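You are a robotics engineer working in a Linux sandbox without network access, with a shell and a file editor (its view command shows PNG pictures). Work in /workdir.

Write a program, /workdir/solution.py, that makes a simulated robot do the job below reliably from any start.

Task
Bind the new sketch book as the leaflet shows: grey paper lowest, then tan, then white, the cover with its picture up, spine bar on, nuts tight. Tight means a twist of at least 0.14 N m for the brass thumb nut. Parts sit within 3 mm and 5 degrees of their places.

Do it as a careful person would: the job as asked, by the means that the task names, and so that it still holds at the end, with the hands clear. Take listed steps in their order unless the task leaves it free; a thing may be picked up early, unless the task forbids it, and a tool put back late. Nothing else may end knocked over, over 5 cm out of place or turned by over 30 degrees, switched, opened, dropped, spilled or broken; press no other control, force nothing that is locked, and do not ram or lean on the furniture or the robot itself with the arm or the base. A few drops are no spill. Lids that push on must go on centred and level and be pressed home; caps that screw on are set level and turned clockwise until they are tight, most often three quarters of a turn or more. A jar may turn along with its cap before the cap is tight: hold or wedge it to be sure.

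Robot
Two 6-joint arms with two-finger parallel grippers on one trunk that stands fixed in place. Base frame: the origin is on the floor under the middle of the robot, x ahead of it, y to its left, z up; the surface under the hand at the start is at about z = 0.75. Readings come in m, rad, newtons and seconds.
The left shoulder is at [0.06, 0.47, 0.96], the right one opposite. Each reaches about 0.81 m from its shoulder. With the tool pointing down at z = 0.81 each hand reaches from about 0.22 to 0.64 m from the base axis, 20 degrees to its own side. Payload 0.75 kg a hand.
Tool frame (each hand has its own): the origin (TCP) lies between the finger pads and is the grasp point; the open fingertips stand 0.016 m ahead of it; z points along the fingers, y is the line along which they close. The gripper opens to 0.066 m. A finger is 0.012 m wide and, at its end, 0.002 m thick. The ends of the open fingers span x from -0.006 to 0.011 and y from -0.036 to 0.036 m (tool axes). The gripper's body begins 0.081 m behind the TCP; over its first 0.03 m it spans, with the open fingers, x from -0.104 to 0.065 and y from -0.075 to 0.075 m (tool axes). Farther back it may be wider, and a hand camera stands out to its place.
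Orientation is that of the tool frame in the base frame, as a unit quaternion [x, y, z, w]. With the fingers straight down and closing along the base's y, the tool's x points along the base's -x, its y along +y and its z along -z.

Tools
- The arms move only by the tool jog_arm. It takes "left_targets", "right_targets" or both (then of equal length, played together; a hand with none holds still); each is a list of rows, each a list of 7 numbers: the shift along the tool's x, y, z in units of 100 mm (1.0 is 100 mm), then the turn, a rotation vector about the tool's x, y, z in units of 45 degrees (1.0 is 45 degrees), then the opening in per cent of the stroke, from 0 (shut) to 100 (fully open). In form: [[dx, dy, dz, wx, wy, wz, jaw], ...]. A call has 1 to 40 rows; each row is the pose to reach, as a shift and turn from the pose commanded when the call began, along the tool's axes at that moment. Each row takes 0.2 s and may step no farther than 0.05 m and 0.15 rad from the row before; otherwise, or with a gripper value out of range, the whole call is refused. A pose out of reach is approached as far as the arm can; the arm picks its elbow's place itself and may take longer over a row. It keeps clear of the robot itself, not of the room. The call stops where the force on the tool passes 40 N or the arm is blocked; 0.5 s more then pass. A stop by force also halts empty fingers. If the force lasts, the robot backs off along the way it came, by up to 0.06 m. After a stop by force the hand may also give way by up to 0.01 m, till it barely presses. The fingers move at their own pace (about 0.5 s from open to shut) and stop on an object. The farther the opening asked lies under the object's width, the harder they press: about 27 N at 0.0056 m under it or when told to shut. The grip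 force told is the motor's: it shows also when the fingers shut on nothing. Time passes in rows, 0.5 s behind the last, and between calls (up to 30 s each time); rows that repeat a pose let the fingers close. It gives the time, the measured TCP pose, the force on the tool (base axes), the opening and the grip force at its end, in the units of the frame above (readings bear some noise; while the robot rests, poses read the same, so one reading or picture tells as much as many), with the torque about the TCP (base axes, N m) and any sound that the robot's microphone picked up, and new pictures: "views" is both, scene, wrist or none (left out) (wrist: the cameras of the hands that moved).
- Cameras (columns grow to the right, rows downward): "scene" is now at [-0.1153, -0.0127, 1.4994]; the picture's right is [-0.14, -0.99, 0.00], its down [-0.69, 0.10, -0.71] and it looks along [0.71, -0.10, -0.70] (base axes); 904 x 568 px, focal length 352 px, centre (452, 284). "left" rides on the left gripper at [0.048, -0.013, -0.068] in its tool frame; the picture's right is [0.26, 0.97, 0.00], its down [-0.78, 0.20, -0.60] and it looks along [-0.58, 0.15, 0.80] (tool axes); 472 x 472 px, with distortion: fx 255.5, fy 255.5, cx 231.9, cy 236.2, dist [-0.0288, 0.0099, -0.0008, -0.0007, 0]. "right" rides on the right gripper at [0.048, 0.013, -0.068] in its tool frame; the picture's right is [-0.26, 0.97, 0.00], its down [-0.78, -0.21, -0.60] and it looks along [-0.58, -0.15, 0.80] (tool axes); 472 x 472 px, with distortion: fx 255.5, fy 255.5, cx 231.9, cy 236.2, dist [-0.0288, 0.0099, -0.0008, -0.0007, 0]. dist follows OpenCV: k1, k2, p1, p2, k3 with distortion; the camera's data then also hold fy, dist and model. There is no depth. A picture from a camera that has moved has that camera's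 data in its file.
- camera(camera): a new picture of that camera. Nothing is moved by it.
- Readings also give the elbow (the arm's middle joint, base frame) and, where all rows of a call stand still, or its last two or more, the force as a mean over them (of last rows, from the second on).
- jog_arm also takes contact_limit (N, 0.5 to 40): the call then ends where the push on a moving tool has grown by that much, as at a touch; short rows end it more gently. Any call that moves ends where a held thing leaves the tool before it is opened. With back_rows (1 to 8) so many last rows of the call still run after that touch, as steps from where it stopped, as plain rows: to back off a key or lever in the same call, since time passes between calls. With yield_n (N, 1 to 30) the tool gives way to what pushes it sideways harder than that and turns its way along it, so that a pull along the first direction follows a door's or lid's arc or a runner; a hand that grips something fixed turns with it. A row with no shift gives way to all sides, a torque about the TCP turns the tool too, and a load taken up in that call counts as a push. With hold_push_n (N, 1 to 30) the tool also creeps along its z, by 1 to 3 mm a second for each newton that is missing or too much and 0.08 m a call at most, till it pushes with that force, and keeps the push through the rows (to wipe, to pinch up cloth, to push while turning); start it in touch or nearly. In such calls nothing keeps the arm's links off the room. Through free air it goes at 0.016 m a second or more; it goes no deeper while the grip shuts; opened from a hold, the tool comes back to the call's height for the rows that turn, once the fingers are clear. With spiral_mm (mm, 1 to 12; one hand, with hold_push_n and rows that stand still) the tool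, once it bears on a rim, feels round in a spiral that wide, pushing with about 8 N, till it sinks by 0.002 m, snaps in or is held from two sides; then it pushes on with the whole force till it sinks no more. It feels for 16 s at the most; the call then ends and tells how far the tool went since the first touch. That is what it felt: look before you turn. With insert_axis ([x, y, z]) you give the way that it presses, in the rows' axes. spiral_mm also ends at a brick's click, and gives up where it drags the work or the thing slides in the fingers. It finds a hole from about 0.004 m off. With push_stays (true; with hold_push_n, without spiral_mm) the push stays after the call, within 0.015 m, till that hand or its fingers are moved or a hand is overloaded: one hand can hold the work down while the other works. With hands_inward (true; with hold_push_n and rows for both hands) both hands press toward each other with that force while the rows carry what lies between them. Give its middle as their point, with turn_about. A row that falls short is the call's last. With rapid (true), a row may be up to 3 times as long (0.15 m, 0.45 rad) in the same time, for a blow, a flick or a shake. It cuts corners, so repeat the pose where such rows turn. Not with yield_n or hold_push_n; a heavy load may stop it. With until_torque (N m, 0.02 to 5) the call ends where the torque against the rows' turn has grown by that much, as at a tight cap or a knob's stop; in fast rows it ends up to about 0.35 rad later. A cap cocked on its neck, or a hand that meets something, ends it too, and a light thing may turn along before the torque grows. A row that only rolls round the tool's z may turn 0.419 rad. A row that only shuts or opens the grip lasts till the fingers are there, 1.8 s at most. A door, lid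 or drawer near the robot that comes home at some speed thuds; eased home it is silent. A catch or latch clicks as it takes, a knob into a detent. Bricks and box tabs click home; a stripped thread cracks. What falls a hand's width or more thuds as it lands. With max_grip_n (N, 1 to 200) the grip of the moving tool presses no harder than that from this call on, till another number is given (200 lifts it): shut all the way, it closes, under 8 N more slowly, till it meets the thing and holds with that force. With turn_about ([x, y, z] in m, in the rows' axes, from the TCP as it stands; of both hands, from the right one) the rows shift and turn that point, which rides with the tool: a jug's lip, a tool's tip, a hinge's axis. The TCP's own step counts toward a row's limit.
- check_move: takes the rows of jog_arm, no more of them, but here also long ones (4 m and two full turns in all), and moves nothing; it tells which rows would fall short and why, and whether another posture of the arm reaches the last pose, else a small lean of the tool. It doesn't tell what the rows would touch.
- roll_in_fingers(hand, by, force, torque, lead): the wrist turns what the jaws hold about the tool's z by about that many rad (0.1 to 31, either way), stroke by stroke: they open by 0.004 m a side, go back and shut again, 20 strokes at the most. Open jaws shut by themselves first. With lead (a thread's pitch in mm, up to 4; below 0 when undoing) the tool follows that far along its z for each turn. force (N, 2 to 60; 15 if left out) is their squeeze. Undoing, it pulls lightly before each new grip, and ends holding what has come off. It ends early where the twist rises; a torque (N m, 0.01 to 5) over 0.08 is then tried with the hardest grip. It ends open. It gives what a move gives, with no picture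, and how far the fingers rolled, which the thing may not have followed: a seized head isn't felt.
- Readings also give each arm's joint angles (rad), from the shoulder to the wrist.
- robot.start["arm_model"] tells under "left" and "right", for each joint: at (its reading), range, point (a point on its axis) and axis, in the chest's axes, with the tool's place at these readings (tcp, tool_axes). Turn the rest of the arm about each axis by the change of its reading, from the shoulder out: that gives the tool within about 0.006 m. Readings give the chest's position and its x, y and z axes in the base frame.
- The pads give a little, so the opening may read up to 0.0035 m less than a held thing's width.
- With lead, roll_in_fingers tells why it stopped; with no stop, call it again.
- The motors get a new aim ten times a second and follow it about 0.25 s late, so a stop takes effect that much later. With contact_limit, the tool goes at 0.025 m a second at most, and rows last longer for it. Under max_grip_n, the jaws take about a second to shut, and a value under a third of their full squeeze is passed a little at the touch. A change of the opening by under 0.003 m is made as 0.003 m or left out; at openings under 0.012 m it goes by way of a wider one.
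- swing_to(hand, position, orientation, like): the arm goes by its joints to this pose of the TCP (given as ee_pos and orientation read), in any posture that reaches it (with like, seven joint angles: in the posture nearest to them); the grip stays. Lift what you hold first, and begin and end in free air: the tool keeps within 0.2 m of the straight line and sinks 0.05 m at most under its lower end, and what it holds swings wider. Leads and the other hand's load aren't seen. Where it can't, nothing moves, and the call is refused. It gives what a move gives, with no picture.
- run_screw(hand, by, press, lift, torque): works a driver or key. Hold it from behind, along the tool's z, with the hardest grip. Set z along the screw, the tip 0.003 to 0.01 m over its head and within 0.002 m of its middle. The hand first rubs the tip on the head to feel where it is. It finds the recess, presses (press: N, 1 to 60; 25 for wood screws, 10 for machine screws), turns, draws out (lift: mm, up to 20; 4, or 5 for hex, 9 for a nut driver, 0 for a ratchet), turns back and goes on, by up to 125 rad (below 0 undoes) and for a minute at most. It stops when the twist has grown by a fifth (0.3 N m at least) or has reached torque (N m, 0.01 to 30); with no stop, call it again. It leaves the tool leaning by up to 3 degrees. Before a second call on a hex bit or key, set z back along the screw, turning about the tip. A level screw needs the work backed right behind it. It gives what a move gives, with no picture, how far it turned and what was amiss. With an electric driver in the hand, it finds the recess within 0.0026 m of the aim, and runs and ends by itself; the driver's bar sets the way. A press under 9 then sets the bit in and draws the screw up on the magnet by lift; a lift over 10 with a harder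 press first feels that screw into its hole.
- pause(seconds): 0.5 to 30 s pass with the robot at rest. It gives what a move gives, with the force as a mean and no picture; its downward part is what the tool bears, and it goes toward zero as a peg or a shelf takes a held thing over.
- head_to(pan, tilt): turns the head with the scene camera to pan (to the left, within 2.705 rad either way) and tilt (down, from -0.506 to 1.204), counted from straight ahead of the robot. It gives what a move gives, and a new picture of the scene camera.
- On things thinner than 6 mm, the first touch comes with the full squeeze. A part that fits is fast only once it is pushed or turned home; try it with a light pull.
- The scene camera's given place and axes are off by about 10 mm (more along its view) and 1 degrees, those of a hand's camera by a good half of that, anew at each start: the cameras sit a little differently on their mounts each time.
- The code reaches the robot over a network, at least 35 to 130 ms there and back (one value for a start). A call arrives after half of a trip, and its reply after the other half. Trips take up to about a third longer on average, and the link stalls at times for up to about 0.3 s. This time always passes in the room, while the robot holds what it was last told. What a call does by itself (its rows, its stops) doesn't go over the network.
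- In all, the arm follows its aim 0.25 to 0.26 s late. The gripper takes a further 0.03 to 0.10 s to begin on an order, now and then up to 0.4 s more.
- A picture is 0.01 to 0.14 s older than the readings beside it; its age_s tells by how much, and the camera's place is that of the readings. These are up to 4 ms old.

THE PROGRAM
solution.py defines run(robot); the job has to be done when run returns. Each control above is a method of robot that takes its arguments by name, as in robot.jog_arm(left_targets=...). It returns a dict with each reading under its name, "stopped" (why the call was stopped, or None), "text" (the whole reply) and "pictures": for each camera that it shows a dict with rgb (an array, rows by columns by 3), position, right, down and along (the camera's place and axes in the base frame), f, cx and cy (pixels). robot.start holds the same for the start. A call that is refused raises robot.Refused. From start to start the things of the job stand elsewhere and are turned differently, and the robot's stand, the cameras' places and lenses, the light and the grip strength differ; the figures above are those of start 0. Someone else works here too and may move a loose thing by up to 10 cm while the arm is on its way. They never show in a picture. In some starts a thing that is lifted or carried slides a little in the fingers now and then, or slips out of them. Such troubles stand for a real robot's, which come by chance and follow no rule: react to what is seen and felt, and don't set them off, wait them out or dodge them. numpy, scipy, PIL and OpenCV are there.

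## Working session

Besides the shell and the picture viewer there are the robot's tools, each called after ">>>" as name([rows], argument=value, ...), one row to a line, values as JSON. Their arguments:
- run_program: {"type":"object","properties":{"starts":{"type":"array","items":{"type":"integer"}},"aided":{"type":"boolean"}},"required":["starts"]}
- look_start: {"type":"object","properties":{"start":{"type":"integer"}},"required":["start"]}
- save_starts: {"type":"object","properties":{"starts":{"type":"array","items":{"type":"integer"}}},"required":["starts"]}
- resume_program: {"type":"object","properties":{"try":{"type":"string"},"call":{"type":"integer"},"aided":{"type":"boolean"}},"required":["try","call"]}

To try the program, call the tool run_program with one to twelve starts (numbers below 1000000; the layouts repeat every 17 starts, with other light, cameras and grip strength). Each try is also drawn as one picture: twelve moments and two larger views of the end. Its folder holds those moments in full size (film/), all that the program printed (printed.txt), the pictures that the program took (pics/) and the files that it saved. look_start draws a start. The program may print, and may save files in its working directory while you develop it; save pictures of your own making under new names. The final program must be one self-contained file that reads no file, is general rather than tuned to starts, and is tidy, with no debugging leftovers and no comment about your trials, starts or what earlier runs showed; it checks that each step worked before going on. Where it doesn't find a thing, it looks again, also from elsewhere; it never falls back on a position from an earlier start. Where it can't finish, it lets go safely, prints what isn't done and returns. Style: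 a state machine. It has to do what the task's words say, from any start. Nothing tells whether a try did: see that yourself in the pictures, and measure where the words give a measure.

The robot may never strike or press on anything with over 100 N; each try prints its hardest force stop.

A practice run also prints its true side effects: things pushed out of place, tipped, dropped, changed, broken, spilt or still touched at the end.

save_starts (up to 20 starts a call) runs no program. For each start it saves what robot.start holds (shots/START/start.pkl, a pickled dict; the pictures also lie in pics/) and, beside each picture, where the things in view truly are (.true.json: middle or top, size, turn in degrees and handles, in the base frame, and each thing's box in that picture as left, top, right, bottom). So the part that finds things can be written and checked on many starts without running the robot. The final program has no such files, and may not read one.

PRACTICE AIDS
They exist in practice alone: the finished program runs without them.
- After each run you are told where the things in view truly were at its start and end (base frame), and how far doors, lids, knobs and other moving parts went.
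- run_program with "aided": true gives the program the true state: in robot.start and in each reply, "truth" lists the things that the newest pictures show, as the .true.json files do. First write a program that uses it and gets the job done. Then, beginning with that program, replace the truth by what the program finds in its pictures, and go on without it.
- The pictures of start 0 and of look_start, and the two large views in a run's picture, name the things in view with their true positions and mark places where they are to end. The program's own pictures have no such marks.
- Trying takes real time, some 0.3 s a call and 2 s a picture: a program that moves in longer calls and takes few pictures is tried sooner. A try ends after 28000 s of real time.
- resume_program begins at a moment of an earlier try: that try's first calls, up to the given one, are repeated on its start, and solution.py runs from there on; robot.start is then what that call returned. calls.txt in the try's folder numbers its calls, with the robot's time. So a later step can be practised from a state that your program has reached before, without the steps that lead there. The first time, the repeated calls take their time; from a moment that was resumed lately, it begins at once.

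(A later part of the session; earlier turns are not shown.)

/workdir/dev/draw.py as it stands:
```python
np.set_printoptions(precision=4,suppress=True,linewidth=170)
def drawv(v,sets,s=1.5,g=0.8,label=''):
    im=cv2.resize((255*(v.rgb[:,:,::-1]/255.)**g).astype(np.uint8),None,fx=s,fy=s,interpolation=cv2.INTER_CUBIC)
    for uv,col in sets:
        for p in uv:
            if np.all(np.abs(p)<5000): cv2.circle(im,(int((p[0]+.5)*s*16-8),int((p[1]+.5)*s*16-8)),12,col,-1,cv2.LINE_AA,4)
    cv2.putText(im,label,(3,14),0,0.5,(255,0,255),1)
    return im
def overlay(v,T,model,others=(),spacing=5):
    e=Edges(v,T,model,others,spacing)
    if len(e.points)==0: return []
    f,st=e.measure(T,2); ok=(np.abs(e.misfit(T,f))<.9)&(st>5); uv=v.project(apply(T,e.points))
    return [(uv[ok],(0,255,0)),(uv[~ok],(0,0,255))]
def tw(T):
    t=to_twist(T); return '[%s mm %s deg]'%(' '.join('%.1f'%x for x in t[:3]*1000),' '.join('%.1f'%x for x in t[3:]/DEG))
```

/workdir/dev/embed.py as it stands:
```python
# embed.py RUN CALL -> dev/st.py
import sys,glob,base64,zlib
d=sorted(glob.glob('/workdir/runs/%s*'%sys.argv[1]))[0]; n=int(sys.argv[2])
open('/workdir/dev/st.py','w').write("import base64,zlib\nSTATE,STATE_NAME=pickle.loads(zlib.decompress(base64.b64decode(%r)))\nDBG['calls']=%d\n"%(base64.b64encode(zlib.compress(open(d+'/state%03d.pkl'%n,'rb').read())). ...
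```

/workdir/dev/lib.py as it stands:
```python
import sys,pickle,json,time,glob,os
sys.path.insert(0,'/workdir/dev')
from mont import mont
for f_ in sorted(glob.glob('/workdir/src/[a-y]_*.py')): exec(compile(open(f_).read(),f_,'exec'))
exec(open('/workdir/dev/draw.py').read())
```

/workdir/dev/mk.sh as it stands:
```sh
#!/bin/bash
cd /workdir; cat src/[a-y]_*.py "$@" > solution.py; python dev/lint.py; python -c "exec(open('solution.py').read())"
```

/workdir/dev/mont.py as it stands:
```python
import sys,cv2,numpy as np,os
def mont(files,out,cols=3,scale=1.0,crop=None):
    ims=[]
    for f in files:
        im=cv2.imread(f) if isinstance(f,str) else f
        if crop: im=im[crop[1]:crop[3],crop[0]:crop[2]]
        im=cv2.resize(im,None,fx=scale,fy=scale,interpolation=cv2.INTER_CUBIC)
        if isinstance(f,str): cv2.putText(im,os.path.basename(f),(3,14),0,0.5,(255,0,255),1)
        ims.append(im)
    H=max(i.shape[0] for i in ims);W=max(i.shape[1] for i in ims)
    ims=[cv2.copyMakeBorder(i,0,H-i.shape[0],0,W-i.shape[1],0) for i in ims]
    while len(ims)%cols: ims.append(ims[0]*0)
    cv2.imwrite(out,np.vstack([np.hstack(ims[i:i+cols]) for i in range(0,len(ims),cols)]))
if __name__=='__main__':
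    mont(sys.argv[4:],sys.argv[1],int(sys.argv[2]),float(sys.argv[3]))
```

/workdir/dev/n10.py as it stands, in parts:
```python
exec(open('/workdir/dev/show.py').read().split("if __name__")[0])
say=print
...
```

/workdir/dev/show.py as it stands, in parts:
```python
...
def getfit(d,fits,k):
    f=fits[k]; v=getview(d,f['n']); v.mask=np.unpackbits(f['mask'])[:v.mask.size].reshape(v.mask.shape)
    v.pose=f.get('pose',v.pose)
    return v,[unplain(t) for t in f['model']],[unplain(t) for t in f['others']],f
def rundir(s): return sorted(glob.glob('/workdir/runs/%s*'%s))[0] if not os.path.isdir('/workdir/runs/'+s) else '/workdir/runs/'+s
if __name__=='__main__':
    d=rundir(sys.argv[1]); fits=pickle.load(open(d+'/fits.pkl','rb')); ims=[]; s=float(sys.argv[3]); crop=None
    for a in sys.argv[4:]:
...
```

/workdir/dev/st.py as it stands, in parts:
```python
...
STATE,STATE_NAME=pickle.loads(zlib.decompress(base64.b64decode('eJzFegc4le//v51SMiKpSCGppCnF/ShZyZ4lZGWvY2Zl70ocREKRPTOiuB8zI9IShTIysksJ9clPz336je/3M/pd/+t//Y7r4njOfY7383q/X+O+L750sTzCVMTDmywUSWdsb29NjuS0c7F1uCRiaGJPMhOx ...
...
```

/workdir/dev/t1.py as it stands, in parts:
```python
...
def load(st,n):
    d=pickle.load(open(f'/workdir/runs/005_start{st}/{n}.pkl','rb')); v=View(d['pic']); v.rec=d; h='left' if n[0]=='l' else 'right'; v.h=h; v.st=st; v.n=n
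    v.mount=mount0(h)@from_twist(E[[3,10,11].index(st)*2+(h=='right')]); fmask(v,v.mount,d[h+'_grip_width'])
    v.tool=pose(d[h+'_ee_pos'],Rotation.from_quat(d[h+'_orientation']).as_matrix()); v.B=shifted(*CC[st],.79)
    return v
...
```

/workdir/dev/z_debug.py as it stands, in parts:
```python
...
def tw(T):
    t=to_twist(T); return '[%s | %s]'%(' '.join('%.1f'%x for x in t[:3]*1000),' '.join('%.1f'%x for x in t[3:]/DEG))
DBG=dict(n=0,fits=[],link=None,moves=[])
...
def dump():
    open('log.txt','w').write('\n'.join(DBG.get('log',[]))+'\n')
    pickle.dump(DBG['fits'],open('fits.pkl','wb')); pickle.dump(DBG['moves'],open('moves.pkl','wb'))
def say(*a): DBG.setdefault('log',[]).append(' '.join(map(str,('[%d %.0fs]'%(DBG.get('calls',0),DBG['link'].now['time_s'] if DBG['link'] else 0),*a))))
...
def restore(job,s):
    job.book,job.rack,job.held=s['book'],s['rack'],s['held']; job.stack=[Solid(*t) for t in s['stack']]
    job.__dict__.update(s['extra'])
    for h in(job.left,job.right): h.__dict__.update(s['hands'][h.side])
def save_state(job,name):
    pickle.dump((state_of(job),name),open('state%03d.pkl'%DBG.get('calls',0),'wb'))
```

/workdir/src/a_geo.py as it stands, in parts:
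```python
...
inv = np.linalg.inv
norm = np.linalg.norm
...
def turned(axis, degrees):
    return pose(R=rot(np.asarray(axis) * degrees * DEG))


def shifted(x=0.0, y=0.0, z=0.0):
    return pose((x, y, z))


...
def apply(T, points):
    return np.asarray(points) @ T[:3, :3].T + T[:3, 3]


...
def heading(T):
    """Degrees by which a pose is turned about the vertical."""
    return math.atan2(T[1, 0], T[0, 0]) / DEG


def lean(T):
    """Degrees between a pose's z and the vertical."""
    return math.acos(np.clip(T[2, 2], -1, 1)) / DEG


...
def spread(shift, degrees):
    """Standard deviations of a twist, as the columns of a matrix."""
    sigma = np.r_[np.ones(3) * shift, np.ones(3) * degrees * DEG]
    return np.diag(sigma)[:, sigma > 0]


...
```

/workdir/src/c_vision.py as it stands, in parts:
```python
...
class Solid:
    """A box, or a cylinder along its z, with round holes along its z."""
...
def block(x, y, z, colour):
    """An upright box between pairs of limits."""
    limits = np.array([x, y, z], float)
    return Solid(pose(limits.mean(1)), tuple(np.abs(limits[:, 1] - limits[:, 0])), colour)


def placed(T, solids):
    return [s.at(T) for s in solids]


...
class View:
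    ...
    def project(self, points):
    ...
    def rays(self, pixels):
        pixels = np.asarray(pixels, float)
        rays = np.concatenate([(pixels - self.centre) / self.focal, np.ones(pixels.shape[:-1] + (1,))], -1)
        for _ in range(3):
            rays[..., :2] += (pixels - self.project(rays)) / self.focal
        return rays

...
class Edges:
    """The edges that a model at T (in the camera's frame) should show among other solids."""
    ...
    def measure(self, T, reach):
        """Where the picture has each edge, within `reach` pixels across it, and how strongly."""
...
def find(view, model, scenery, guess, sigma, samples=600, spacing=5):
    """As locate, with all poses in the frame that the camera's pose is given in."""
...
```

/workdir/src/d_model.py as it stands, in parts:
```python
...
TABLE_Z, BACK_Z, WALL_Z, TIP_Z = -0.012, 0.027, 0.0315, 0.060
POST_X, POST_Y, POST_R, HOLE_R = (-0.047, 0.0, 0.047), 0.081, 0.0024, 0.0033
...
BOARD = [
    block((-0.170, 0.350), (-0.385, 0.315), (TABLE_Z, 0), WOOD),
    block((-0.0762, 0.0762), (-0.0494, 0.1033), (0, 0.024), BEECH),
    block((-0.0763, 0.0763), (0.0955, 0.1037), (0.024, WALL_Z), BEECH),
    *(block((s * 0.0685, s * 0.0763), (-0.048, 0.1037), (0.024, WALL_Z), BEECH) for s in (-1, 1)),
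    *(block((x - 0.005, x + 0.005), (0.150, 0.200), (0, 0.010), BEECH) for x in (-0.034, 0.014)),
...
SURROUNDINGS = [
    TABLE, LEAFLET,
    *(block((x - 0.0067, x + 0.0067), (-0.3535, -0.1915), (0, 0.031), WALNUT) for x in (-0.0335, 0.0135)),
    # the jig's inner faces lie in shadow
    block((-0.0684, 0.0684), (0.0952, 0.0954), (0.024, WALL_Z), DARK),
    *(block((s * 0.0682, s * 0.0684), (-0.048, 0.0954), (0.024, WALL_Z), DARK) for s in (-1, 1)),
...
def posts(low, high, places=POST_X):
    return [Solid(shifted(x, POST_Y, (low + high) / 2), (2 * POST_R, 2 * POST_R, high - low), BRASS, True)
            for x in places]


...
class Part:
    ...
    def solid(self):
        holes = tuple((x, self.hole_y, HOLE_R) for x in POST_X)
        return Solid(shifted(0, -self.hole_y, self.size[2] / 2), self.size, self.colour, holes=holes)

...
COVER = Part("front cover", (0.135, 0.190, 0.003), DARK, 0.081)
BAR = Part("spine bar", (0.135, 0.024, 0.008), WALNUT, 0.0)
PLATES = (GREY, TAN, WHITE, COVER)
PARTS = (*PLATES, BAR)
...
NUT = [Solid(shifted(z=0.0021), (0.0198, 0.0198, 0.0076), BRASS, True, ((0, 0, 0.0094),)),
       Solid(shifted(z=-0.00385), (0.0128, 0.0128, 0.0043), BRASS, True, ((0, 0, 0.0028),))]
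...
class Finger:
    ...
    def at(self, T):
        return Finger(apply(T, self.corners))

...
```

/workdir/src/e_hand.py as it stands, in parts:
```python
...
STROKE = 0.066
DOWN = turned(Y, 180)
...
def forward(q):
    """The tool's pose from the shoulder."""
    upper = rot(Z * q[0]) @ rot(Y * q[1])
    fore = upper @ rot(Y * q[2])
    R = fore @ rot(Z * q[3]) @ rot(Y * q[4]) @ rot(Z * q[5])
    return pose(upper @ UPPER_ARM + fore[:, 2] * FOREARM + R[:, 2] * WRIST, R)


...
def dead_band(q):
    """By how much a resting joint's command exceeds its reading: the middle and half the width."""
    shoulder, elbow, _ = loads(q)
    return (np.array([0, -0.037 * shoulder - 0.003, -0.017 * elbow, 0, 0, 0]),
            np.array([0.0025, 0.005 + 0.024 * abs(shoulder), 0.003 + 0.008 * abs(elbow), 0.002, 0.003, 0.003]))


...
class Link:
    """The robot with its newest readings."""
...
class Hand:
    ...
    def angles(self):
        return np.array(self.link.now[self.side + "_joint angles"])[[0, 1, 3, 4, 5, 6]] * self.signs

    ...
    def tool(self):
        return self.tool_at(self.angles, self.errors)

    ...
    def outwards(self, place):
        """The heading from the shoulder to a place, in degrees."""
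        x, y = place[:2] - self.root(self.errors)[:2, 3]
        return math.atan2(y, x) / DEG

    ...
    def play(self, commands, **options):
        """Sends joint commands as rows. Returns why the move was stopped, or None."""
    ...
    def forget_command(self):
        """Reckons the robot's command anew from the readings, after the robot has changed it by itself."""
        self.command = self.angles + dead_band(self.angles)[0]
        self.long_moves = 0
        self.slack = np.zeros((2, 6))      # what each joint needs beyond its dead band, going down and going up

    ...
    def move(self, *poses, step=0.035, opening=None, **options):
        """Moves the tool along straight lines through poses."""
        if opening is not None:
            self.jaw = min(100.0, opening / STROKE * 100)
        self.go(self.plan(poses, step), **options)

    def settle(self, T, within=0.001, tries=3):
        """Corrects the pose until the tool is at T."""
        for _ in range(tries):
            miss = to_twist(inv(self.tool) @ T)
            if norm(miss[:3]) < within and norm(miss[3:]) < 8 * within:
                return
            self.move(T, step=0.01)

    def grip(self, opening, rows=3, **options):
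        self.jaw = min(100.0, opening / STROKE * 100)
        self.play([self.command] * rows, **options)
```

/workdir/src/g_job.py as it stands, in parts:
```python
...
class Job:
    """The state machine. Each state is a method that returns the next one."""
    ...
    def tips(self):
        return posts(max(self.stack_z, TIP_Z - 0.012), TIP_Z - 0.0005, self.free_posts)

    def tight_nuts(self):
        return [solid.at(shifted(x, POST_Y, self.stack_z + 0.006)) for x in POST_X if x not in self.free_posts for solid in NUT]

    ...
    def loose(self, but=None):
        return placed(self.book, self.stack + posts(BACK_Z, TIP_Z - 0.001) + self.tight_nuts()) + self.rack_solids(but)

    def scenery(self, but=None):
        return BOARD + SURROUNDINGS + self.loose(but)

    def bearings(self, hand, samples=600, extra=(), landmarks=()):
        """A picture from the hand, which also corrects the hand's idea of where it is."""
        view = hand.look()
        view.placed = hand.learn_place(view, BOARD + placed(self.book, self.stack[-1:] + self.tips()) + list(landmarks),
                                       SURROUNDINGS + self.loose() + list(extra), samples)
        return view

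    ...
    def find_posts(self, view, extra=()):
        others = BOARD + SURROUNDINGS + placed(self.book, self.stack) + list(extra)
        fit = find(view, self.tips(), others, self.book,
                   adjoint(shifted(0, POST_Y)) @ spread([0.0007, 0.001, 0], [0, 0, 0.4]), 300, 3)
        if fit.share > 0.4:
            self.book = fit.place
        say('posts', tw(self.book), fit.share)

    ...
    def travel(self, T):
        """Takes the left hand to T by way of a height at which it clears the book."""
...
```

View /workdir/v/a.png

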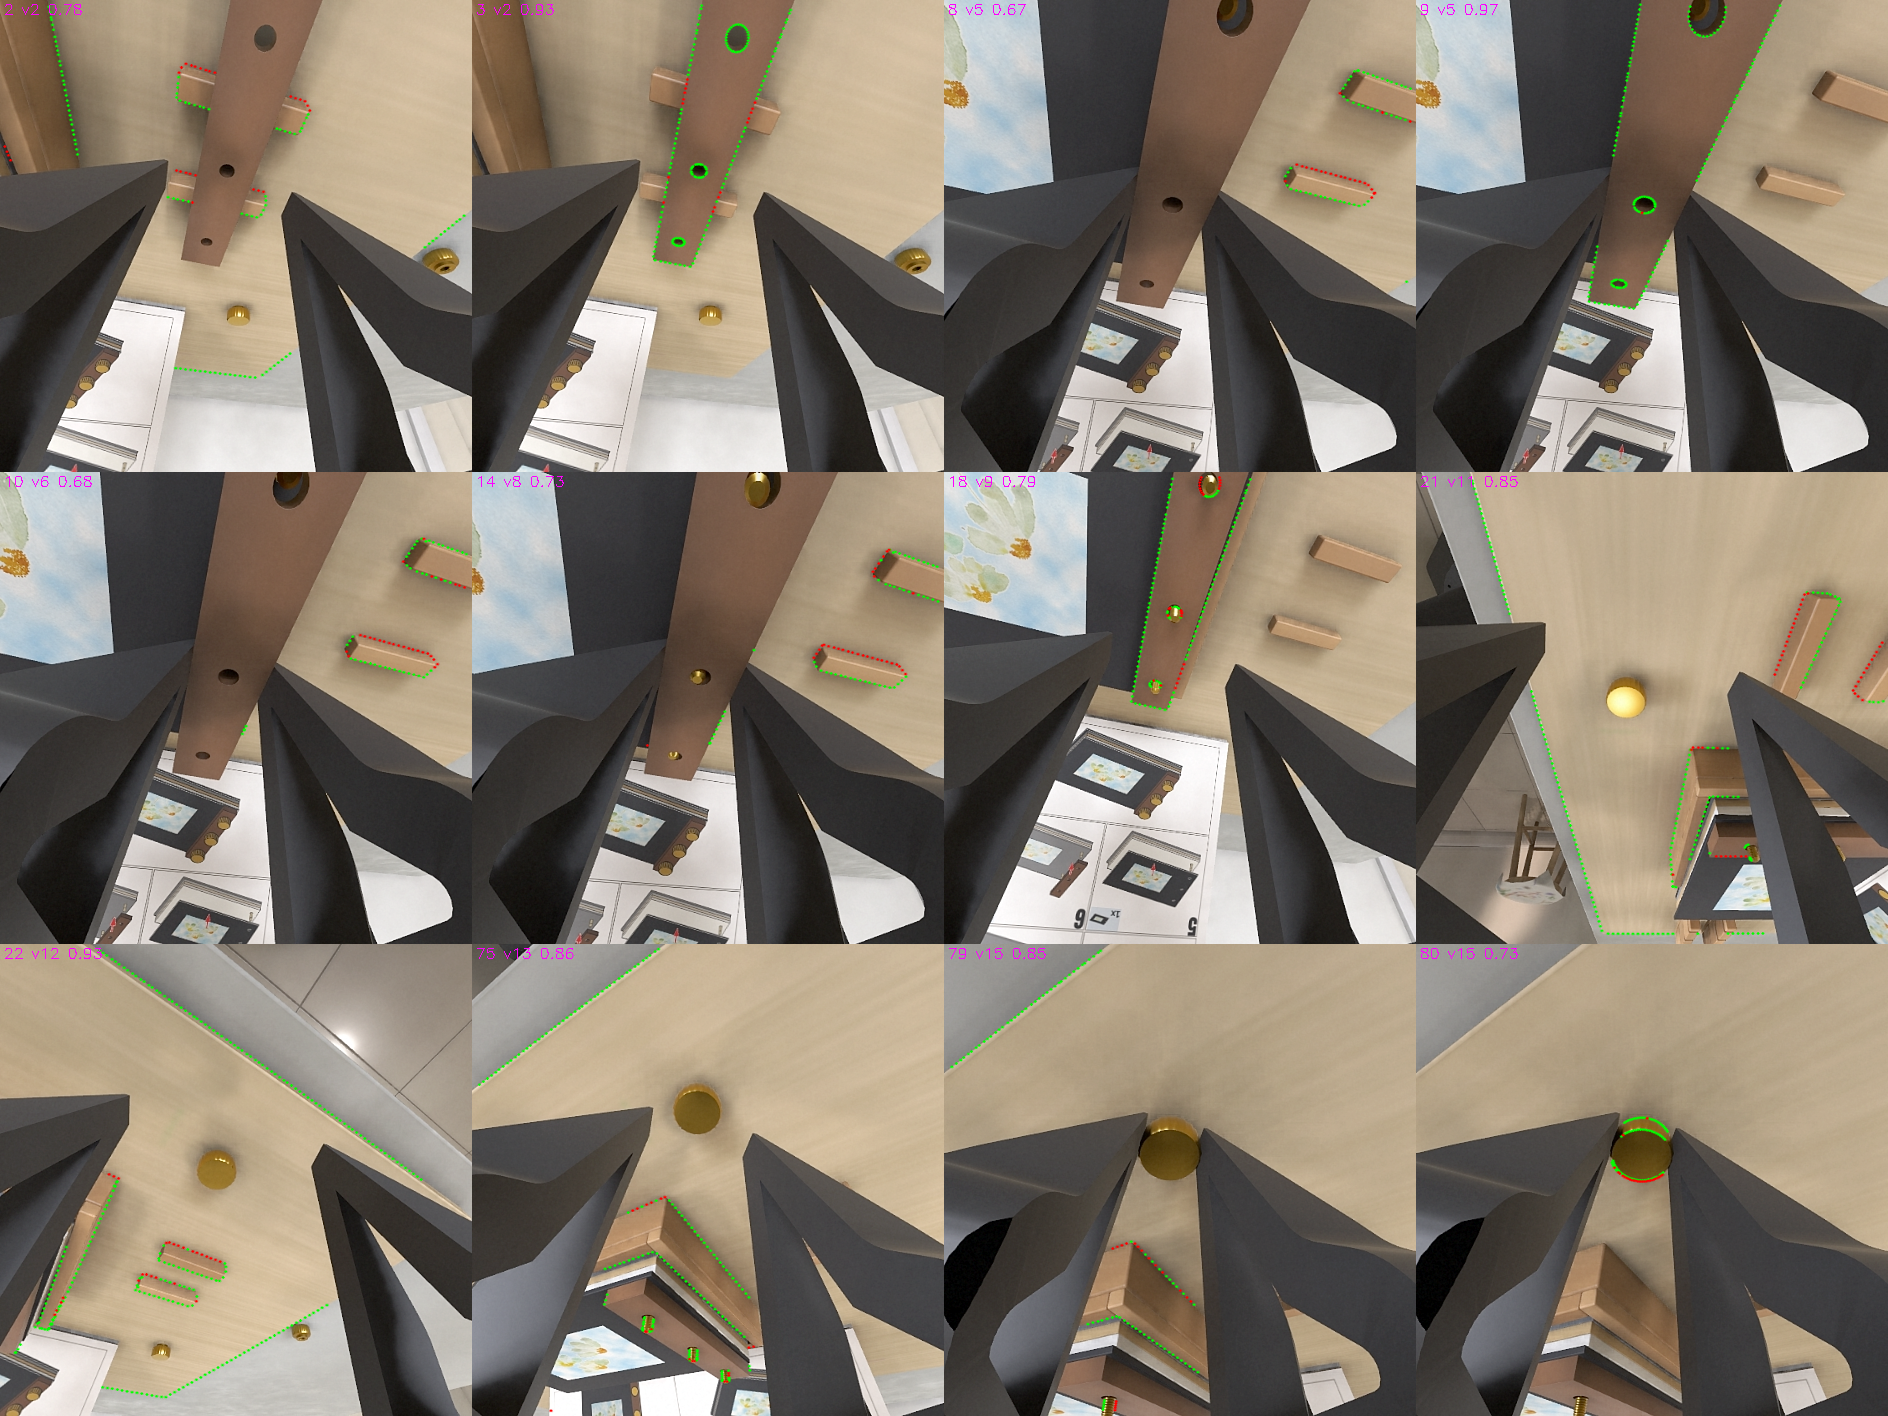

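```bash
cd /workdir; cat > dev/n11.py <<'E'
exec(open('/workdir/dev/show.py').read().split("if __name__")[0])
def rect(v,z,x0,x1,y0,y1,res=0.00025):
    P=np.stack(np.meshgrid(np.arange(x0,x1,res),np.arange(y0,y1,res),indexing='ij'),-1); P=np.dstack([P,np.full(P.shape[:2],z)])
    u=v.project(apply(inv(v.pose),P)).astype(np.float32); im=cv2.remap(v.rgb[:,:,::-1].copy(),u,None,cv2.INTER_CUBIC)
    for x in np.arange(np.ceil(x0*100)/100,x1,0.01): i=int(round((x-x0)/res)); im[i,::6]=(255,0,255); cv2.putText(im,'%d'%round(x*1000),(0,i),0,0.4,(0,0,255),1)
    for y in np.arange(np.ceil(y0*100)/100,y1,0.01): j=int(round((y-y0)/res)); im[::6,j]=(255,0,255); cv2.putText(im,'%d'%round(y*1000),(j,10),0,0.4,(0,0,255),1)
    return im
def V(d,n):
    fits=pickle.load(open(d+'/fits.pkl','rb')); k=[i for i,f in enumerate(fits) if f['n']==n][0]; v,m,o,f=getfit(d,fits,k); v.pose=f['pose']@inv(f['place']); return v
if __name__=='__main__':
    d='runs/013_start2'; n=max(int(f[-7:-4]) for f in glob.glob(d+'/v*.pkl')); print(n)
    a=rect(V(d,n),0.045,-0.08,0.08,-0.11,0.11); b=rect(V('runs/018_start2',12),0.010,-0.09,0.07,0.11,0.33)
    mont([a,b],'v/a.png',2)
    s=pickle.load(open(d+'/state121.pkl','rb'))[0]; print(tw(s['book']),tw(s['book']@s['stack'][-1][0]))
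E
python dev/n11.py
```

```text
47
[-0.6 -0.7 0.0 mm 0.0 -0.0 -0.4 deg] [-2.5 -1.5 43.5 mm 0.0 -0.0 -1.1 deg]
```

View /workdir/v/a.png

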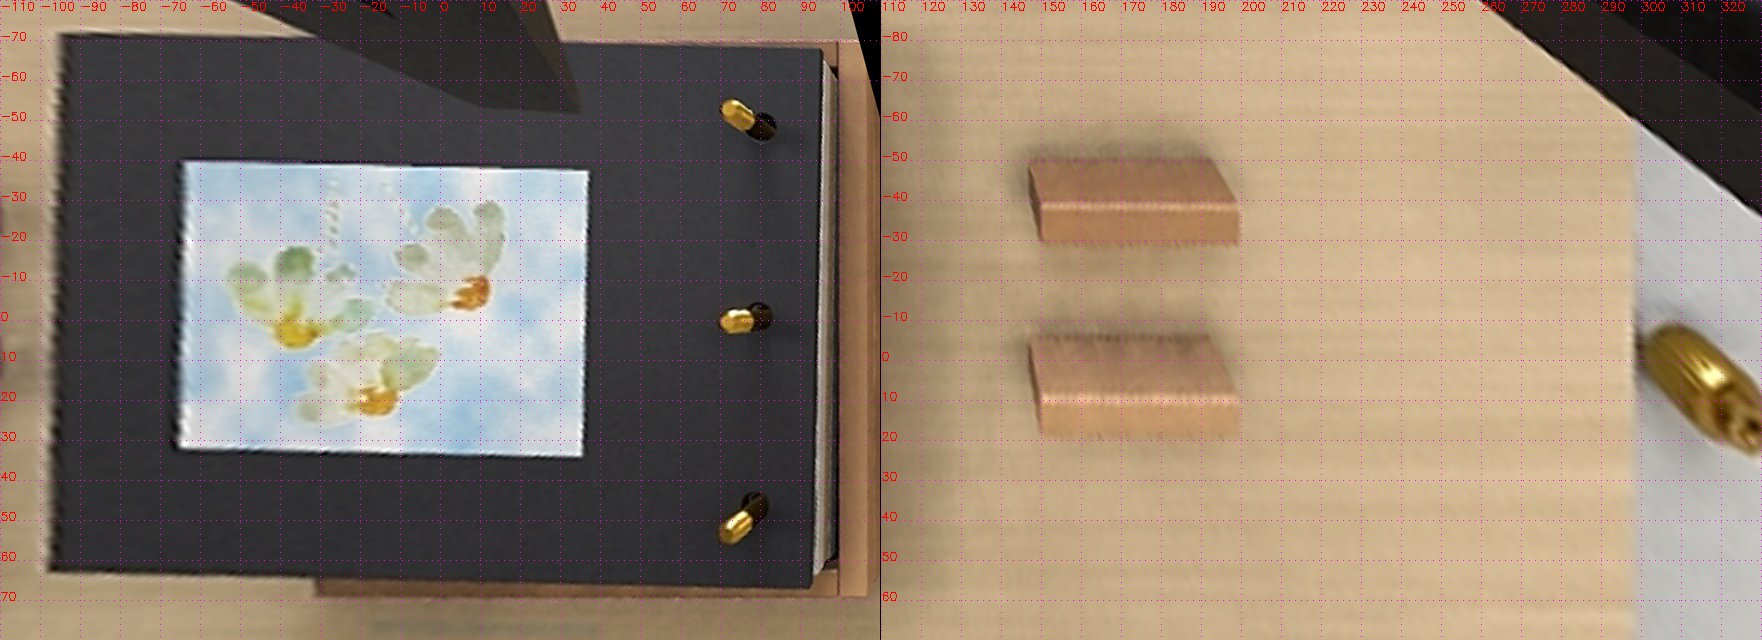

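```bash
cd /workdir; cat > dev/n12.py <<'E'
exec(open('/workdir/dev/n11.py').read().rsplit("if __name__",1)[0])
for d in sorted(glob.glob('runs/01[0-5]_start*')):
    if not os.path.exists(d+'/log.txt'): continue
    L=open(d+'/log.txt').read()
    if L.count('seated')<8: continue
    n=max(int(f[-7:-4]) for f in glob.glob(d+'/v*.pkl')); v=V(d,n)
    seat=shifted(0,POST_Y,0.042)
    c=find(v,[COVER.solid],BOARD+SURROUNDINGS,seat,spread([0.001,0.001,0],[0,0,1]),300).place
    for dz in (0,0.0005):
        pic=Solid(shifted(0,-0.081-0.0128,0.003+dz),(0.0715,0.1005,0.0002),(190,200,210))
        T=inv(v.pose)@c; e=Edges(v,T,[pic],[COVER.solid.at(T)],3); f,st=e.measure(T,4)
        r=v.rays(f)@inv(T)[:3,:3].T; o=inv(T)[:3,3]; P=o+r*((0.003+dz-o[2])/r[:,2:]); p=e.points
        out=[np.median(P[(abs(p[:,0]-s*0.03575)<1e-4),0]) for s in(-1,1)]+[np.median(P[abs(p[:,1]+0.0938-s*0.05025)<1e-4,1])+0.081 for s in(-1,1)]
        print(d,dz,np.array(out)*1000)
E
python dev/n12.py
```

```text
runs/013_start2 0 [-35.8116  35.8261 -63.1949  37.5026]
runs/013_start2 0.0005 [-35.7356  35.7101 -62.4073  37.8979]
```

```bash
cd /workdir; python - <<'E'
def sub(f,a,b,n=1):
    s=open(f).read(); assert a in s,(f,a); open(f,'w').write(s.replace(a,b,n))
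sub('src/d_model.py','PLATES = (','PICTURE = block((-0.0357, 0.0357), (-0.1435, -0.0434), (0.003, 0.0034), (190, 200, 210))    # in the cover\'s frame\nPLATES = (')
f='src/g_job.py'
sub(f,'''    def tight_nuts(self):''','''    def picture(self):
        """The cover's picture, once the cover lies on the book."""
        return [PICTURE.at(cover.place @ inv(COVER.solid.place)) for cover in self.stack[len(PLATES):len(PLATES) + 1]]

    def top(self):
        """What shows of the book from above."""
        return self.stack[min(len(self.stack) - 1, len(PLATES)):] + self.picture() + self.tips()

    def tight_nuts(self):''')
sub(f,"self.stack + posts(BACK_Z, TIP_Z - 0.001) + self.tight_nuts())","self.stack + self.picture() + posts(BACK_Z, TIP_Z - 0.001) + self.tight_nuts())")
sub(f,"BOARD + placed(self.book, self.stack[-1:] + self.tips()) + list(landmarks)","BOARD + placed(self.book, self.top()) + list(landmarks)")
E
python dev/embed.py 018_start2 168
cat > dev/e8.py <<'E'
def truth_hook():
    call=Link.call
    def c2(self,name,**kw):
        r=call(self,name,**kw)
        if name=='camera': say('     truth',[(x['name'][:5],x['centre'],x['yaw'],x['tilt']) for x in r.get('truth') or [] if ('nut' in x['name'] and x['centre'][2]>0.8) or 'back' in x['name']])
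        if name=='roll_in_fingers': say('   F',r['left_wrist_force'],r['left_torque'],r['left_grip_width'])
        return r
    Link.call=c2
def watch(job,post):
    h=job.left; g=h.tool@inv(job.held)
    v=job.bearings(h,400,placed(g,NUT)); g=h.tool@inv(job.held)
    f=find(v,NUT,job.scenery(),g,spread([0.001,0.001,0.0007],0),200,3)
    d=(inv(post)@f.place)[:3,3]
    say('  nut-post',(d*1000).round(1),'slid',tw(inv(g)@f.place),'share %.2f'%f.share,'placed',v.placed,'lean %.1f'%lean(g),'F',job.link.now['left_wrist_force'])
    return v,f.place,d
def onpost(job,post):
    h=job.left; v=job.bearings(h,400,placed(post@shifted(z=-0.003),NUT))
    f=find(v,NUT,job.scenery(),post@shifted(z=-0.003),spread([0.0005,0.0005,0.004],0),400,3)
    say('  nut on post',((inv(post)@f.place)[:3,3]*1000).round(1),'share %.2f'%f.share,'tool',tw(inv(post@DOWN)@h.tool),'j6 %.2f'%h.angles[5])
def experiment(job,x=-0.047,off=(0,0)):
    h=job.left
    post=job.book@shifted(x,POST_Y,TIP_Z+0.006); way=h.outwards(post[:3,3])
    hold=turned(Z,way-heading(job.held@inv(DOWN)))@job.held
    job.held=hold
    job.travel(post@shifted(z=0.025)@hold)
    v,T,d=watch(job,post); job.find_posts(v,placed(T,NUT)); post=job.book@shifted(x,POST_Y,TIP_Z+0.006)
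    for i in range(5):
        h.move(post@shifted(*off,0.003)@hold,step=0.01); v,T,d=watch(job,post)
        if norm(d[:2]-off)<0.0006: break
    save_state(job,'over')
    for z in (-0.002,-0.005,-0.008):
        h.move(post@shifted(*off,z)@hold,step=0.004); v,T,d=watch(job,post)
    save_state(job,'down')
    for i in range(6):
        r=job.link.call('roll_in_fingers',hand='left',by=3.14,lead=1.0,torque=0.2); h.forget_command(); h.jaw=h.width/STROKE*100
        onpost(job,post)
def run(robot):
    job=Job(robot); DBG['link']=job.link; restore(job,STATE); truth_hook()
    try: experiment(job)
    except Trouble as t: print('TROUBLE',t); say('TROUBLE',t)
    finally: dump()
E
dev/mk.sh dev/z_debug.py dev/st.py dev/e8.py
```

```text
UNDEFINED self in top
```

>>> resume_program(try="018_start2", call=168, aided=true)

```text
start 2: the program ran to its end; ended at 287 s after 28 calls; force stops 0; side effects: none; picture: runs/019_start2/film.png
truly, at the start (base frame, m): back cover with posts middle [0.525, 0.005, 0.804], turned -90.0 degrees; grey paper block middle [0.515, -0.245, 0.86], turned 165.0 degrees; tan paper block middle [0.515, -0.335, 0.86], turned 140.0 degrees; white paper block middle [0.515, -0.2, 0.86], turned 149.0 degrees; front cover with daisies middle [0.515, -0.288, 0.863], turned 90.0 degrees; spine bar middle [0.515, 0.18, 0.776], turned -90.0 degrees; brass thumb nut middle [0.56, 0.352, 0.756], turned 87.0 degrees; brass thumb nut middle [0.664, 0.227, 0.769], turned 48.0 degrees; brass thumb nut middle [0.408, 0.152, 0.769], turned 110.0 degrees; binding drawing board middle [0.615, -0.03, 0.773], turned -90.0 degrees; daisy card set middle [0.64, -0.707, 0.759], turned -93.0 degrees
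truly, at the end (base frame, m): back cover with posts middle [0.525, 0.005, 0.804], turned -90.0 degrees; grey paper block middle [0.524, 0.007, 0.792], turned -91.0 degrees; tan paper block middle [0.524, 0.007, 0.797], turned -91.0 degrees; white paper block middle [0.524, 0.007, 0.802], turned -91.0 degrees; front cover with daisies middle [0.524, 0.005, 0.806], turned -91.0 degrees; spine bar middle [0.526, 0.085, 0.811], turned -90.0 degrees; brass thumb nut middle [0.56, 0.352, 0.756], turned 87.0 degrees; brass thumb nut middle [0.664, 0.227, 0.769], turned 48.0 degrees; brass thumb nut middle [0.479, 0.086, 0.826], turned -147.0 degrees; binding drawing board middle [0.615, -0.03, 0.773], turned -90.0 degrees; leaflet middle [0.772, -0.03, 0.895], turned -90.0 degrees; daisy card set middle [0.64, -0.707, 0.759], turned -93.0 degrees; red paint tin middle [0.74, -0.707, 0.76], turned -87.0 degrees
```

```bash
cd /workdir; grep -v '^    fit' runs/019_start2/log.txt | cut -c1-420; cat runs/019_start2/calls.txt | tail -30; cat dev/lint.py
```

```text
[172 218s]      truth [('back ', [0.525, 0.005, 0.804], -90.0, 0), ('brass', [0.479, 0.087, 0.852], 110.0, 0)]
[172 218s]   nut-post [ 0.4  0.4 24.2] slid [-0.4 0.6 -0.4 | 0.0 0.0 -0.0] share 0.68 placed True lean 0.1 F [0.7, -0.8, 2.4]
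[172 218s] posts [0.0 -0.4 0.0 | 0.0 0.0 -0.3] 0.9204542860388756
[174 220s]      truth [('back ', [0.525, 0.005, 0.804], -90.0, 0), ('brass', [0.478, 0.087, 0.83], 110.0, 0)]
[174 220s]   nut-post [-0.6  1.1  2.4] slid [-0.8 0.2 0.1 | -0.0 0.0 0.0] share 0.83 placed True lean 0.2 F [1.3, -1.1, 2.3]
[176 221s]      truth [('back ', [0.525, 0.005, 0.804], -90.0, 0), ('brass', [0.478, 0.086, 0.83], 110.0, 0)]
[176 221s]   nut-post [-1.2  0.3  2.6] slid [-1.0 0.6 -0.2 | -0.0 0.0 -0.0] share 0.86 placed True lean 0.1 F [-10.0, 9.2, -1.2]
[178 222s]      truth [('back ', [0.525, 0.005, 0.804], -90.0, 0), ('brass', [0.478, 0.086, 0.831], 110.0, 0)]
[178 222s]   nut-post [-0.5 -0.2  3.3] slid [-0.5 0.4 0.1 | -0.0 0.0 0.0] share 0.76 placed True lean 0.1 F [-10.1, 9.7, 0.5]
[180 224s]      truth [('back ', [0.525, 0.005, 0.804], -90.0, 0), ('brass', [0.478, 0.086, 0.826], 110.0, 0)]
[180 224s]   nut-post [-1.1  0.3 -1.2] slid [-0.9 0.6 0.2 | -0.0 -0.0 0.0] share 0.87 placed True lean 0.1 F [3.3, -2.0, 3.6]
[182 225s]      truth [('back ', [0.525, 0.005, 0.804], -90.0, 0), ('brass', [0.478, 0.086, 0.826], 110.0, 0)]
[182 225s]   nut-post [-1.   0.3 -1.3] slid [-0.8 0.6 0.1 | -0.0 0.0 0.0] share 0.78 placed True lean 0.2 F [-1.5, 0.3, 7.1]
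[184 226s]      truth [('back ', [0.525, 0.005, 0.804], -90.0, 0), ('brass', [0.478, 0.086, 0.826], 113.0, 0)]
[184 226s]   nut-post [-0.2 -0.3 -2.6] slid [-0.5 0.5 -0.3 | 0.0 -0.0 -0.0] share 0.59 placed True lean 0.5 F [-5.1, 4.5, 7.6]
[185 250s]    TEXT fingers rolled: 3.142 | strokes: 4
[185 250s]    F [-7.6, 7.2, -0.7] [-0.1, -0.11, 0.0] 0.0306
[186 250s]      truth [('back ', [0.525, 0.005, 0.804], -90.0, 0), ('brass', [0.478, 0.086, 0.826], -62.0, 0)]
[186 250s]   nut on post [ 0.2  0.5 -1.7] share 0.68 tool [-2.0 -0.3 -12.8 | -0.7 0.0 -177.6] j6 2.44
[187 277s]    STOPPED roll_in_fingers the grip shut on nothing
[187 277s]    TEXT fingers rolled: 1.763 | strokes: 2 | stopped: the grip shut on nothing
[187 277s]    F [-0.6, 0.5, 0.8] [0.04, 0.13, 0.0] 0.0
[188 277s]      truth [('back ', [0.525, 0.005, 0.804], -90.0, 0), ('brass', [0.479, 0.086, 0.826], -147.0, 0)]
[188 277s]   nut on post [ 0.1 -0.2 -2.1] share 0.69 tool [0.3 -0.0 -22.1 | -1.3 -0.1 -143.0] j6 3.04
[189 279s]    STOPPED roll_in_fingers the jaws are shut, and hold nothing
[189 279s]    TEXT fingers rolled: 0.0 | strokes: 0 | stopped: the jaws are shut, and hold nothing
[189 279s]    F [3.7, -3.5, 1.3] [0.07, 0.19, -0.01] 0.0
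[190 279s]      truth [('back ', [0.525, 0.005, 0.804], -90.0, 0), ('brass', [0.479, 0.086, 0.826], -147.0, 0)]
[190 279s]   nut on post [-0.1 -0.3 -1.9] share 0.66 tool [0.5 0.1 -21.6 | -1.2 -0.1 -143.0] j6 3.04
[191 282s]    STOPPED roll_in_fingers the jaws are shut, and hold nothing
[191 282s]    TEXT fingers rolled: 0.0 | strokes: 0 | stopped: the jaws are shut, and hold nothing
[191 282s]    F [3.5, -2.4, 0.6] [0.09, 0.15, -0.03] 0.0
[192 282s]      truth [('back ', [0.525, 0.005, 0.804], -90.0, 0), ('brass', [0.479, 0.086, 0.826], -147.0, 0)]
[192 282s]   nut on post [-0.1 -0.3 -1.9] share 0.67 tool [0.6 0.1 -21.6 | -1.2 -0.1 -143.0] j6 3.04
[193 284s]    STOPPED roll_in_fingers the jaws are shut, and hold nothing
[193 284s]    TEXT fingers rolled: 0.0 | strokes: 0 | stopped: the jaws are shut, and hold nothing
[193 284s]    F [1.7, -2.5, 0.5] [0.06, 0.11, 0.0] 0.0
[194 284s]      truth [('back ', [0.525, 0.005, 0.804], -90.0, 0), ('brass', [0.479, 0.086, 0.826], -147.0, 0)]
[194 284s]   nut on post [-0.1 -0.3 -2.2] share 0.68 tool [0.9 0.4 -21.1 | -1.3 -0.1 -143.0] j6 3.04
[195 286s]    STOPPED roll_in_fingers the jaws are shut, and hold nothing
[195 286s]    TEXT fingers rolled: 0.0 | strokes: 0 | stopped: the jaws are shut, and hold nothing
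[195 286s]    F [1.5, -1.3, 0.7] [0.04, 0.11, 0.0] 0.0
[196 286s]      truth [('back ', [0.525, 0.005, 0.804], -90.0, 0), ('brass', [0.479, 0.086, 0.826], -147.0, 0)]
[196 286s]   nut on post [-0.  -0.3 -2.2] share 0.74 tool [0.9 0.4 -21.1 | -1.3 -0.1 -143.0] j6 3.04
167 214.2 s jog_arm
168 214.3 s camera
169 215.9 s jog_arm
170 217.5 s jog_arm
171 218.3 s jog_arm
172 218.3 s camera
173 220.0 s jog_arm
174 220.1 s camera
175 221.3 s jog_arm
176 221.3 s camera
177 222.5 s jog_arm
178 222.6 s camera
179 223.9 s jog_arm
180 224.0 s camera
181 225.1 s jog_arm
182 225.2 s camera
183 226.5 s jog_arm
184 226.6 s camera
185 249.5 s roll_in_fingers
186 249.6 s camera
187 276.6 s roll_in_fingers
188 276.7 s camera
189 279.1 s roll_in_fingers
190 279.2 s camera
191 281.6 s roll_in_fingers
192 281.6 s camera
193 284.1 s roll_in_fingers
194 284.1 s camera
195 286.5 s roll_in_fingers
196 286.6 s camera
import ast,builtins,symtable,sys
src=open('/workdir/solution.py').read(); top=symtable.symtable(src,'s','exec')
known={s.get_name() for s in top.get_symbols() if s.is_assigned() or s.is_imported() or s.is_namespace()}|set(dir(builtins))
used=set()
def walk(t):
    for s in t.get_symbols():
        if s.is_referenced() and (s.is_global() or t is top):
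            used.add(s.get_name())
            if s.get_name() not in known: print('UNDEFINED',s.get_name(),'in',t.get_name())
        if t.get_type()=='function' and s.is_local() and not s.is_referenced() and not s.is_parameter() and len(sys.argv)>1 and s.get_name()!='_': print('unused local',s.get_name(),t.get_name())
    for c in t.get_children(): walk(c)
walk(top)
tree=ast.parse(src)
attrs={n.attr for n in ast.walk(tree) if isinstance(n,ast.Attribute) and isinstance(n.ctx,ast.Store)}|{n.name for n in ast.walk(tree) if isinstance(n,ast.FunctionDef)}|{n.id for c in ast.walk(tree) if isinstance(c,ast.ClassDef) for b in c.body if isinstance(b,(ast.Assign,ast.AnnAssign)) for n in ast.walk(b) if isinstance(n,ast.Name)}
for n in ast.walk(tree):
    if isinstance(n,ast.Attribute) and isinstance(n.value,ast.Name) and n.value.id in('self','job','hand') and n.attr not in attrs and not n.attr.startswith('__'): print('UNDEFINED attr',n.attr,n.lineno)
if len(sys.argv)>1:
    print('unused:',sorted(known-set(dir(builtins))-used))
    loaded={n.attr for n in ast.walk(tree) if isinstance(n,ast.Attribute) and isinstance(n.ctx,ast.Load)}|used
    print('unused attrs:',sorted(attrs-loaded-{n.id for n in ast.walk(tree) if isinstance(n,ast.Name) and isinstance(n.ctx,ast.Load)}))
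```

```bash
cd /workdir; python - <<'E'
exec(open('/workdir/dev/lib.py').read())
for s in (0,2,6,9):
    M=pickle.load(open(f'runs/016_start{s}/moves.pkl','rb'))[-10:]
    p0=forward(M[0]['q'])[:3,3]
    print(s,'lead',(M[0]['c']-M[0]['q'])*1000,'band',dead_band(M[0]['q'])[0]*1000,dead_band(M[0]['q'])[1]*1000)
    for m in M: print('   t %.1f'%m['t'],((forward(m['q'])[:3,3]-p0)*1000).round(1),((m['q']-M[0]['q'])*1000).round(0))
E
```

```text
0 lead [ -5.6395   7.5027 -35.1826   0.3808  13.9867   2.7288] band [  0.     -26.0418  -4.8855   0.       0.       0.    ] [ 2.5   19.946  5.299  2.     3.     3.   ]
   t 55.8 [0. 0. 0.] [0. 0. 0. 0. 0. 0.]
   t 56.6 [ 0.7 -0.7 -0.5] [ 0.  5. -7.  0.  3.  0.]
   t 58.6 [ 1.3 -4.1 -0. ] [  -4.   16.  -28.    0.   15. -686.]
   t 60.6 [ 1.  -3.9  0.1] [   -4.    17.   -30.     0.    19. -1386.]
   t 62.6 [ 1.7 -4.2  0.3] [   -4.    17.   -31.     1.    17. -2084.]
   t 64.6 [ 2.3 -4.9  0.9] [   -4.    17.   -33.     1.    15. -1401.]
   t 66.6 [ 2.4 -5.  -0.1] [  -4.   19.  -33.    1.   14. -702.]
   t 68.6 [ 2.  -4.6 -0.6] [ -4.  21. -35.   1.  19.  -5.]
   t 70.6 [ 2.4 -5.   0. ] [ -4.  21. -37.   1.  19. 695.]
   t 72.6 [ 2.4 -5.   0. ] [  -4.   21.  -37.    1.   19. 1391.]
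2 lead [  1.1436  -1.6397 -18.138    0.877    6.3074   3.7744] band [  0.     -26.3671  -4.9166   0.       0.       0.    ] [ 2.5    20.157   5.3137  2.      3.      3.    ]
   t 54.1 [0. 0. 0.] [0. 0. 0. 0. 0. 0.]
   t 54.9 [ 1.1 -0.4  1.2] [ 0.  0. -4.  2.  0.  0.]
   t 57.1 [ 2.2 -1.2  0.5] [   0.    7.  -14.    2.    5. -686.]
   t 59.1 [ 3.1 -0.6  1. ] [    2.     7.   -16.     2.     6. -1383.]
   t 61.2 [ 3.2 -0.7  0.3] [    2.     9.   -17.     2.     6. -2084.]
   t 63.2 [ 3.  -0.3  0.3] [    2.     9.   -17.     3.     8. -1405.]
   t 65.3 [ 2.7 -0.3  0.9] [   2.    9.  -19.    2.   12. -698.]
   t 67.3 [ 3.1 -0.4  0.9] [  2.   9. -19.   3.  10.  -4.]
   t 69.4 [ 3.  -0.3  0.4] [  2.  10. -19.   3.  10. 696.]
   t 71.4 [ 2.7 -0.1  0.4] [   2.   10.  -19.    3.   12. 1392.]
6 lead [ -6.4897  -5.8345 -11.5536   1.8543   1.4973  -5.2782] band [  0.     -26.4922  -4.9352   0.       0.       0.    ] [ 2.5    20.2382  5.3225  2.      3.      3.    ]
   t 53.1 [0. 0. 0.] [0. 0. 0. 0. 0. 0.]
   t 53.9 [ 0.7 -0.3 -0.6] [ 0.  5. -7.  2.  5.  0.]
   t 55.9 [-0.1 -2.  -0.6] [  -4.    5.   -7.    4.    0. -693.]
   t 58.0 [-0.1 -2.   0. ] [   -4.     5.    -9.     4.     3. -1400.]
   t 60.0 [-0.3 -2.4  0. ] [   -4.     5.    -9.     2.     2. -2092.]
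   t 62.1 [ 0.3 -3.2 -1. ] [   -4.     7.    -9.     2.    -4. -1407.]
   t 64.2 [ 0.1 -2.9 -1. ] [  -4.    7.   -9.    2.   -2. -710.]
   t 66.2 [-0.6 -2.  -0.7] [ -4.   7. -10.   2.   5. -16.]
   t 68.2 [-0.2 -2.5 -0.7] [ -4.   7. -10.   2.   2. 688.]
   t 70.2 [ 0.2 -3.  -1.7] [  -4.    9.  -10.    2.   -2. 1388.]
9 lead [  2.2943 -48.5955  15.7754  -2.3999 -12.7378  -3.2823] band [  0.    -24.666  -4.782   0.      0.      0.   ] [ 2.5    19.0536  5.2504  2.      3.      3.    ]
   t 55.3 [0. 0. 0.] [0. 0. 0. 0. 0. 0.]
   t 56.0 [-0.2  1.  -0.2] [ 1. -2.  4.  0. -1.  0.]
   t 58.2 [0.5 1.6 0.2] [   3.   -7.   11.    0.  -10. -696.]
   t 60.3 [0.4 1.7 0.9] [    3.    -9.    12.     0.   -10. -1391.]
   t 62.4 [0.4 1.7 0.9] [    3.    -9.    12.     0.   -10. -2087.]
   t 64.4 [0.6 1.7 1.8] [    5.   -11.    12.    -4.   -10. -1405.]
   t 66.4 [0.3 2.2 1.3] [   5.  -11.   14.   -4.  -10. -707.]
   t 68.5 [0.6 2.4 1.8] [  5. -12.  14.  -2. -10. -10.]
   t 70.5 [0.9 2.6 1.8] [  5. -12.  14.   0. -10. 688.]
   t 72.7 [1.  2.5 2.7] [   5.  -14.   14.    0.  -10. 1384.]
```

```bash
cd /workdir; python - <<'E'
def sub(f,a,b,n=1):
    s=open(f).read(); assert a in s,(f,a); open(f,'w').write(s.replace(a,b,n))
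sub('src/e_hand.py','''    def grip(self''','''    def rest(self):
        """Takes the strain off the joints, so that they don't creep on."""
        self.command, command = self.command, self.angles + dead_band(self.angles)[0]
        self.play([command])

    def roll(self, angle, step=0.4, **options):
        """Turns the last joint alone. Returns why that was stopped, or None."""
        n = math.ceil(abs(angle) / step)
        rows = [[0, 0, 0, 0, 0, float(angle * k / n * 4 / math.pi), float(self.jaw)] for k in range(1, n + 1)]
        stopped = self.link.call("jog_arm", **{self.side + "_targets": rows}, **options)["stopped"]
        self.command = np.r_[self.command[:5], self.angles[5] if stopped else self.command[5] + angle]
        return stopped

    def grip(self''')
sub('src/e_hand.py','''        self.command, command = self.command, self.angles + dead_band(self.angles)[0]
        self.play([command])''','''        self.play([self.angles + dead_band(self.angles)[0]])''')
sub('dev/lint.py',"if t.get_type()=='function' and s.is_local()","if False: pass\n        if t.get_type()=='function' and s.is_local()")
sub('dev/lint.py',"or t is top):","or t is top) and not (s.is_local() and t is not top):")
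sub('src/g_job.py','def top(self)','def surface(self)'); sub('src/g_job.py','self.top()','self.surface()')
E
python dev/embed.py 019_start2 184
python - <<'E'
s=open('/workdir/dev/e8.py').read().split('def experiment')[0]
open('/workdir/dev/e9.py','w').write(s+'''
def rep(job,post,what):
    h=job.left; n=job.link.now
    say('  ',what,'tool',((inv(post)@h.tool)[:3,3]*1000).round(1),'j6 %.2f'%h.angles[5],'lead',((h.command-h.angles)*1000).round(0),'w %.1f'%(h.width*1000),n['left_finger_force'],'F',n['left_wrist_force'],'T',n['left_torque'])
def experiment(job,x=-0.047):
    h=job.left; post=job.book@shifted(x,POST_Y,TIP_Z+0.006)
    rep(job,post,'start')
    h.roll(2.5,0.25,until_torque=0.1); rep(job,post,'rolled')
    for i in range(12):
        h.grip(0.028,2); 
        if i==0: h.rest()
        h.roll(-2.5-h.angles[5]); rep(job,post,'back'); onpost(job,post)
        T=h.tool; T[:3,3]=post[:3,3]+[0,0,0.0555+0.016-0.066]
        if norm(T[:3,3]-h.tool[:3,3])>0.0012: h.settle(T,0.001); h.rest(); rep(job,post,'settled')
        h.grip(0.017,2); rep(job,post,'shut')
        s=h.roll(5.0,0.3,until_torque=0.08); rep(job,post,'rolled')
        if s: break
    save_state(job,'snug')
    h.grip(0.028,2); onpost(job,post); rep(job,post,'open')
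def run(robot):
    job=Job(robot); DBG['link']=job.link; restore(job,STATE); truth_hook()
    try: experiment(job)
    except Trouble as t: print('TROUBLE',t); say('TROUBLE',t)
    finally: dump()
''')
E
dev/mk.sh dev/z_debug.py dev/st.py dev/e9.py
```

```text
(no output)
```

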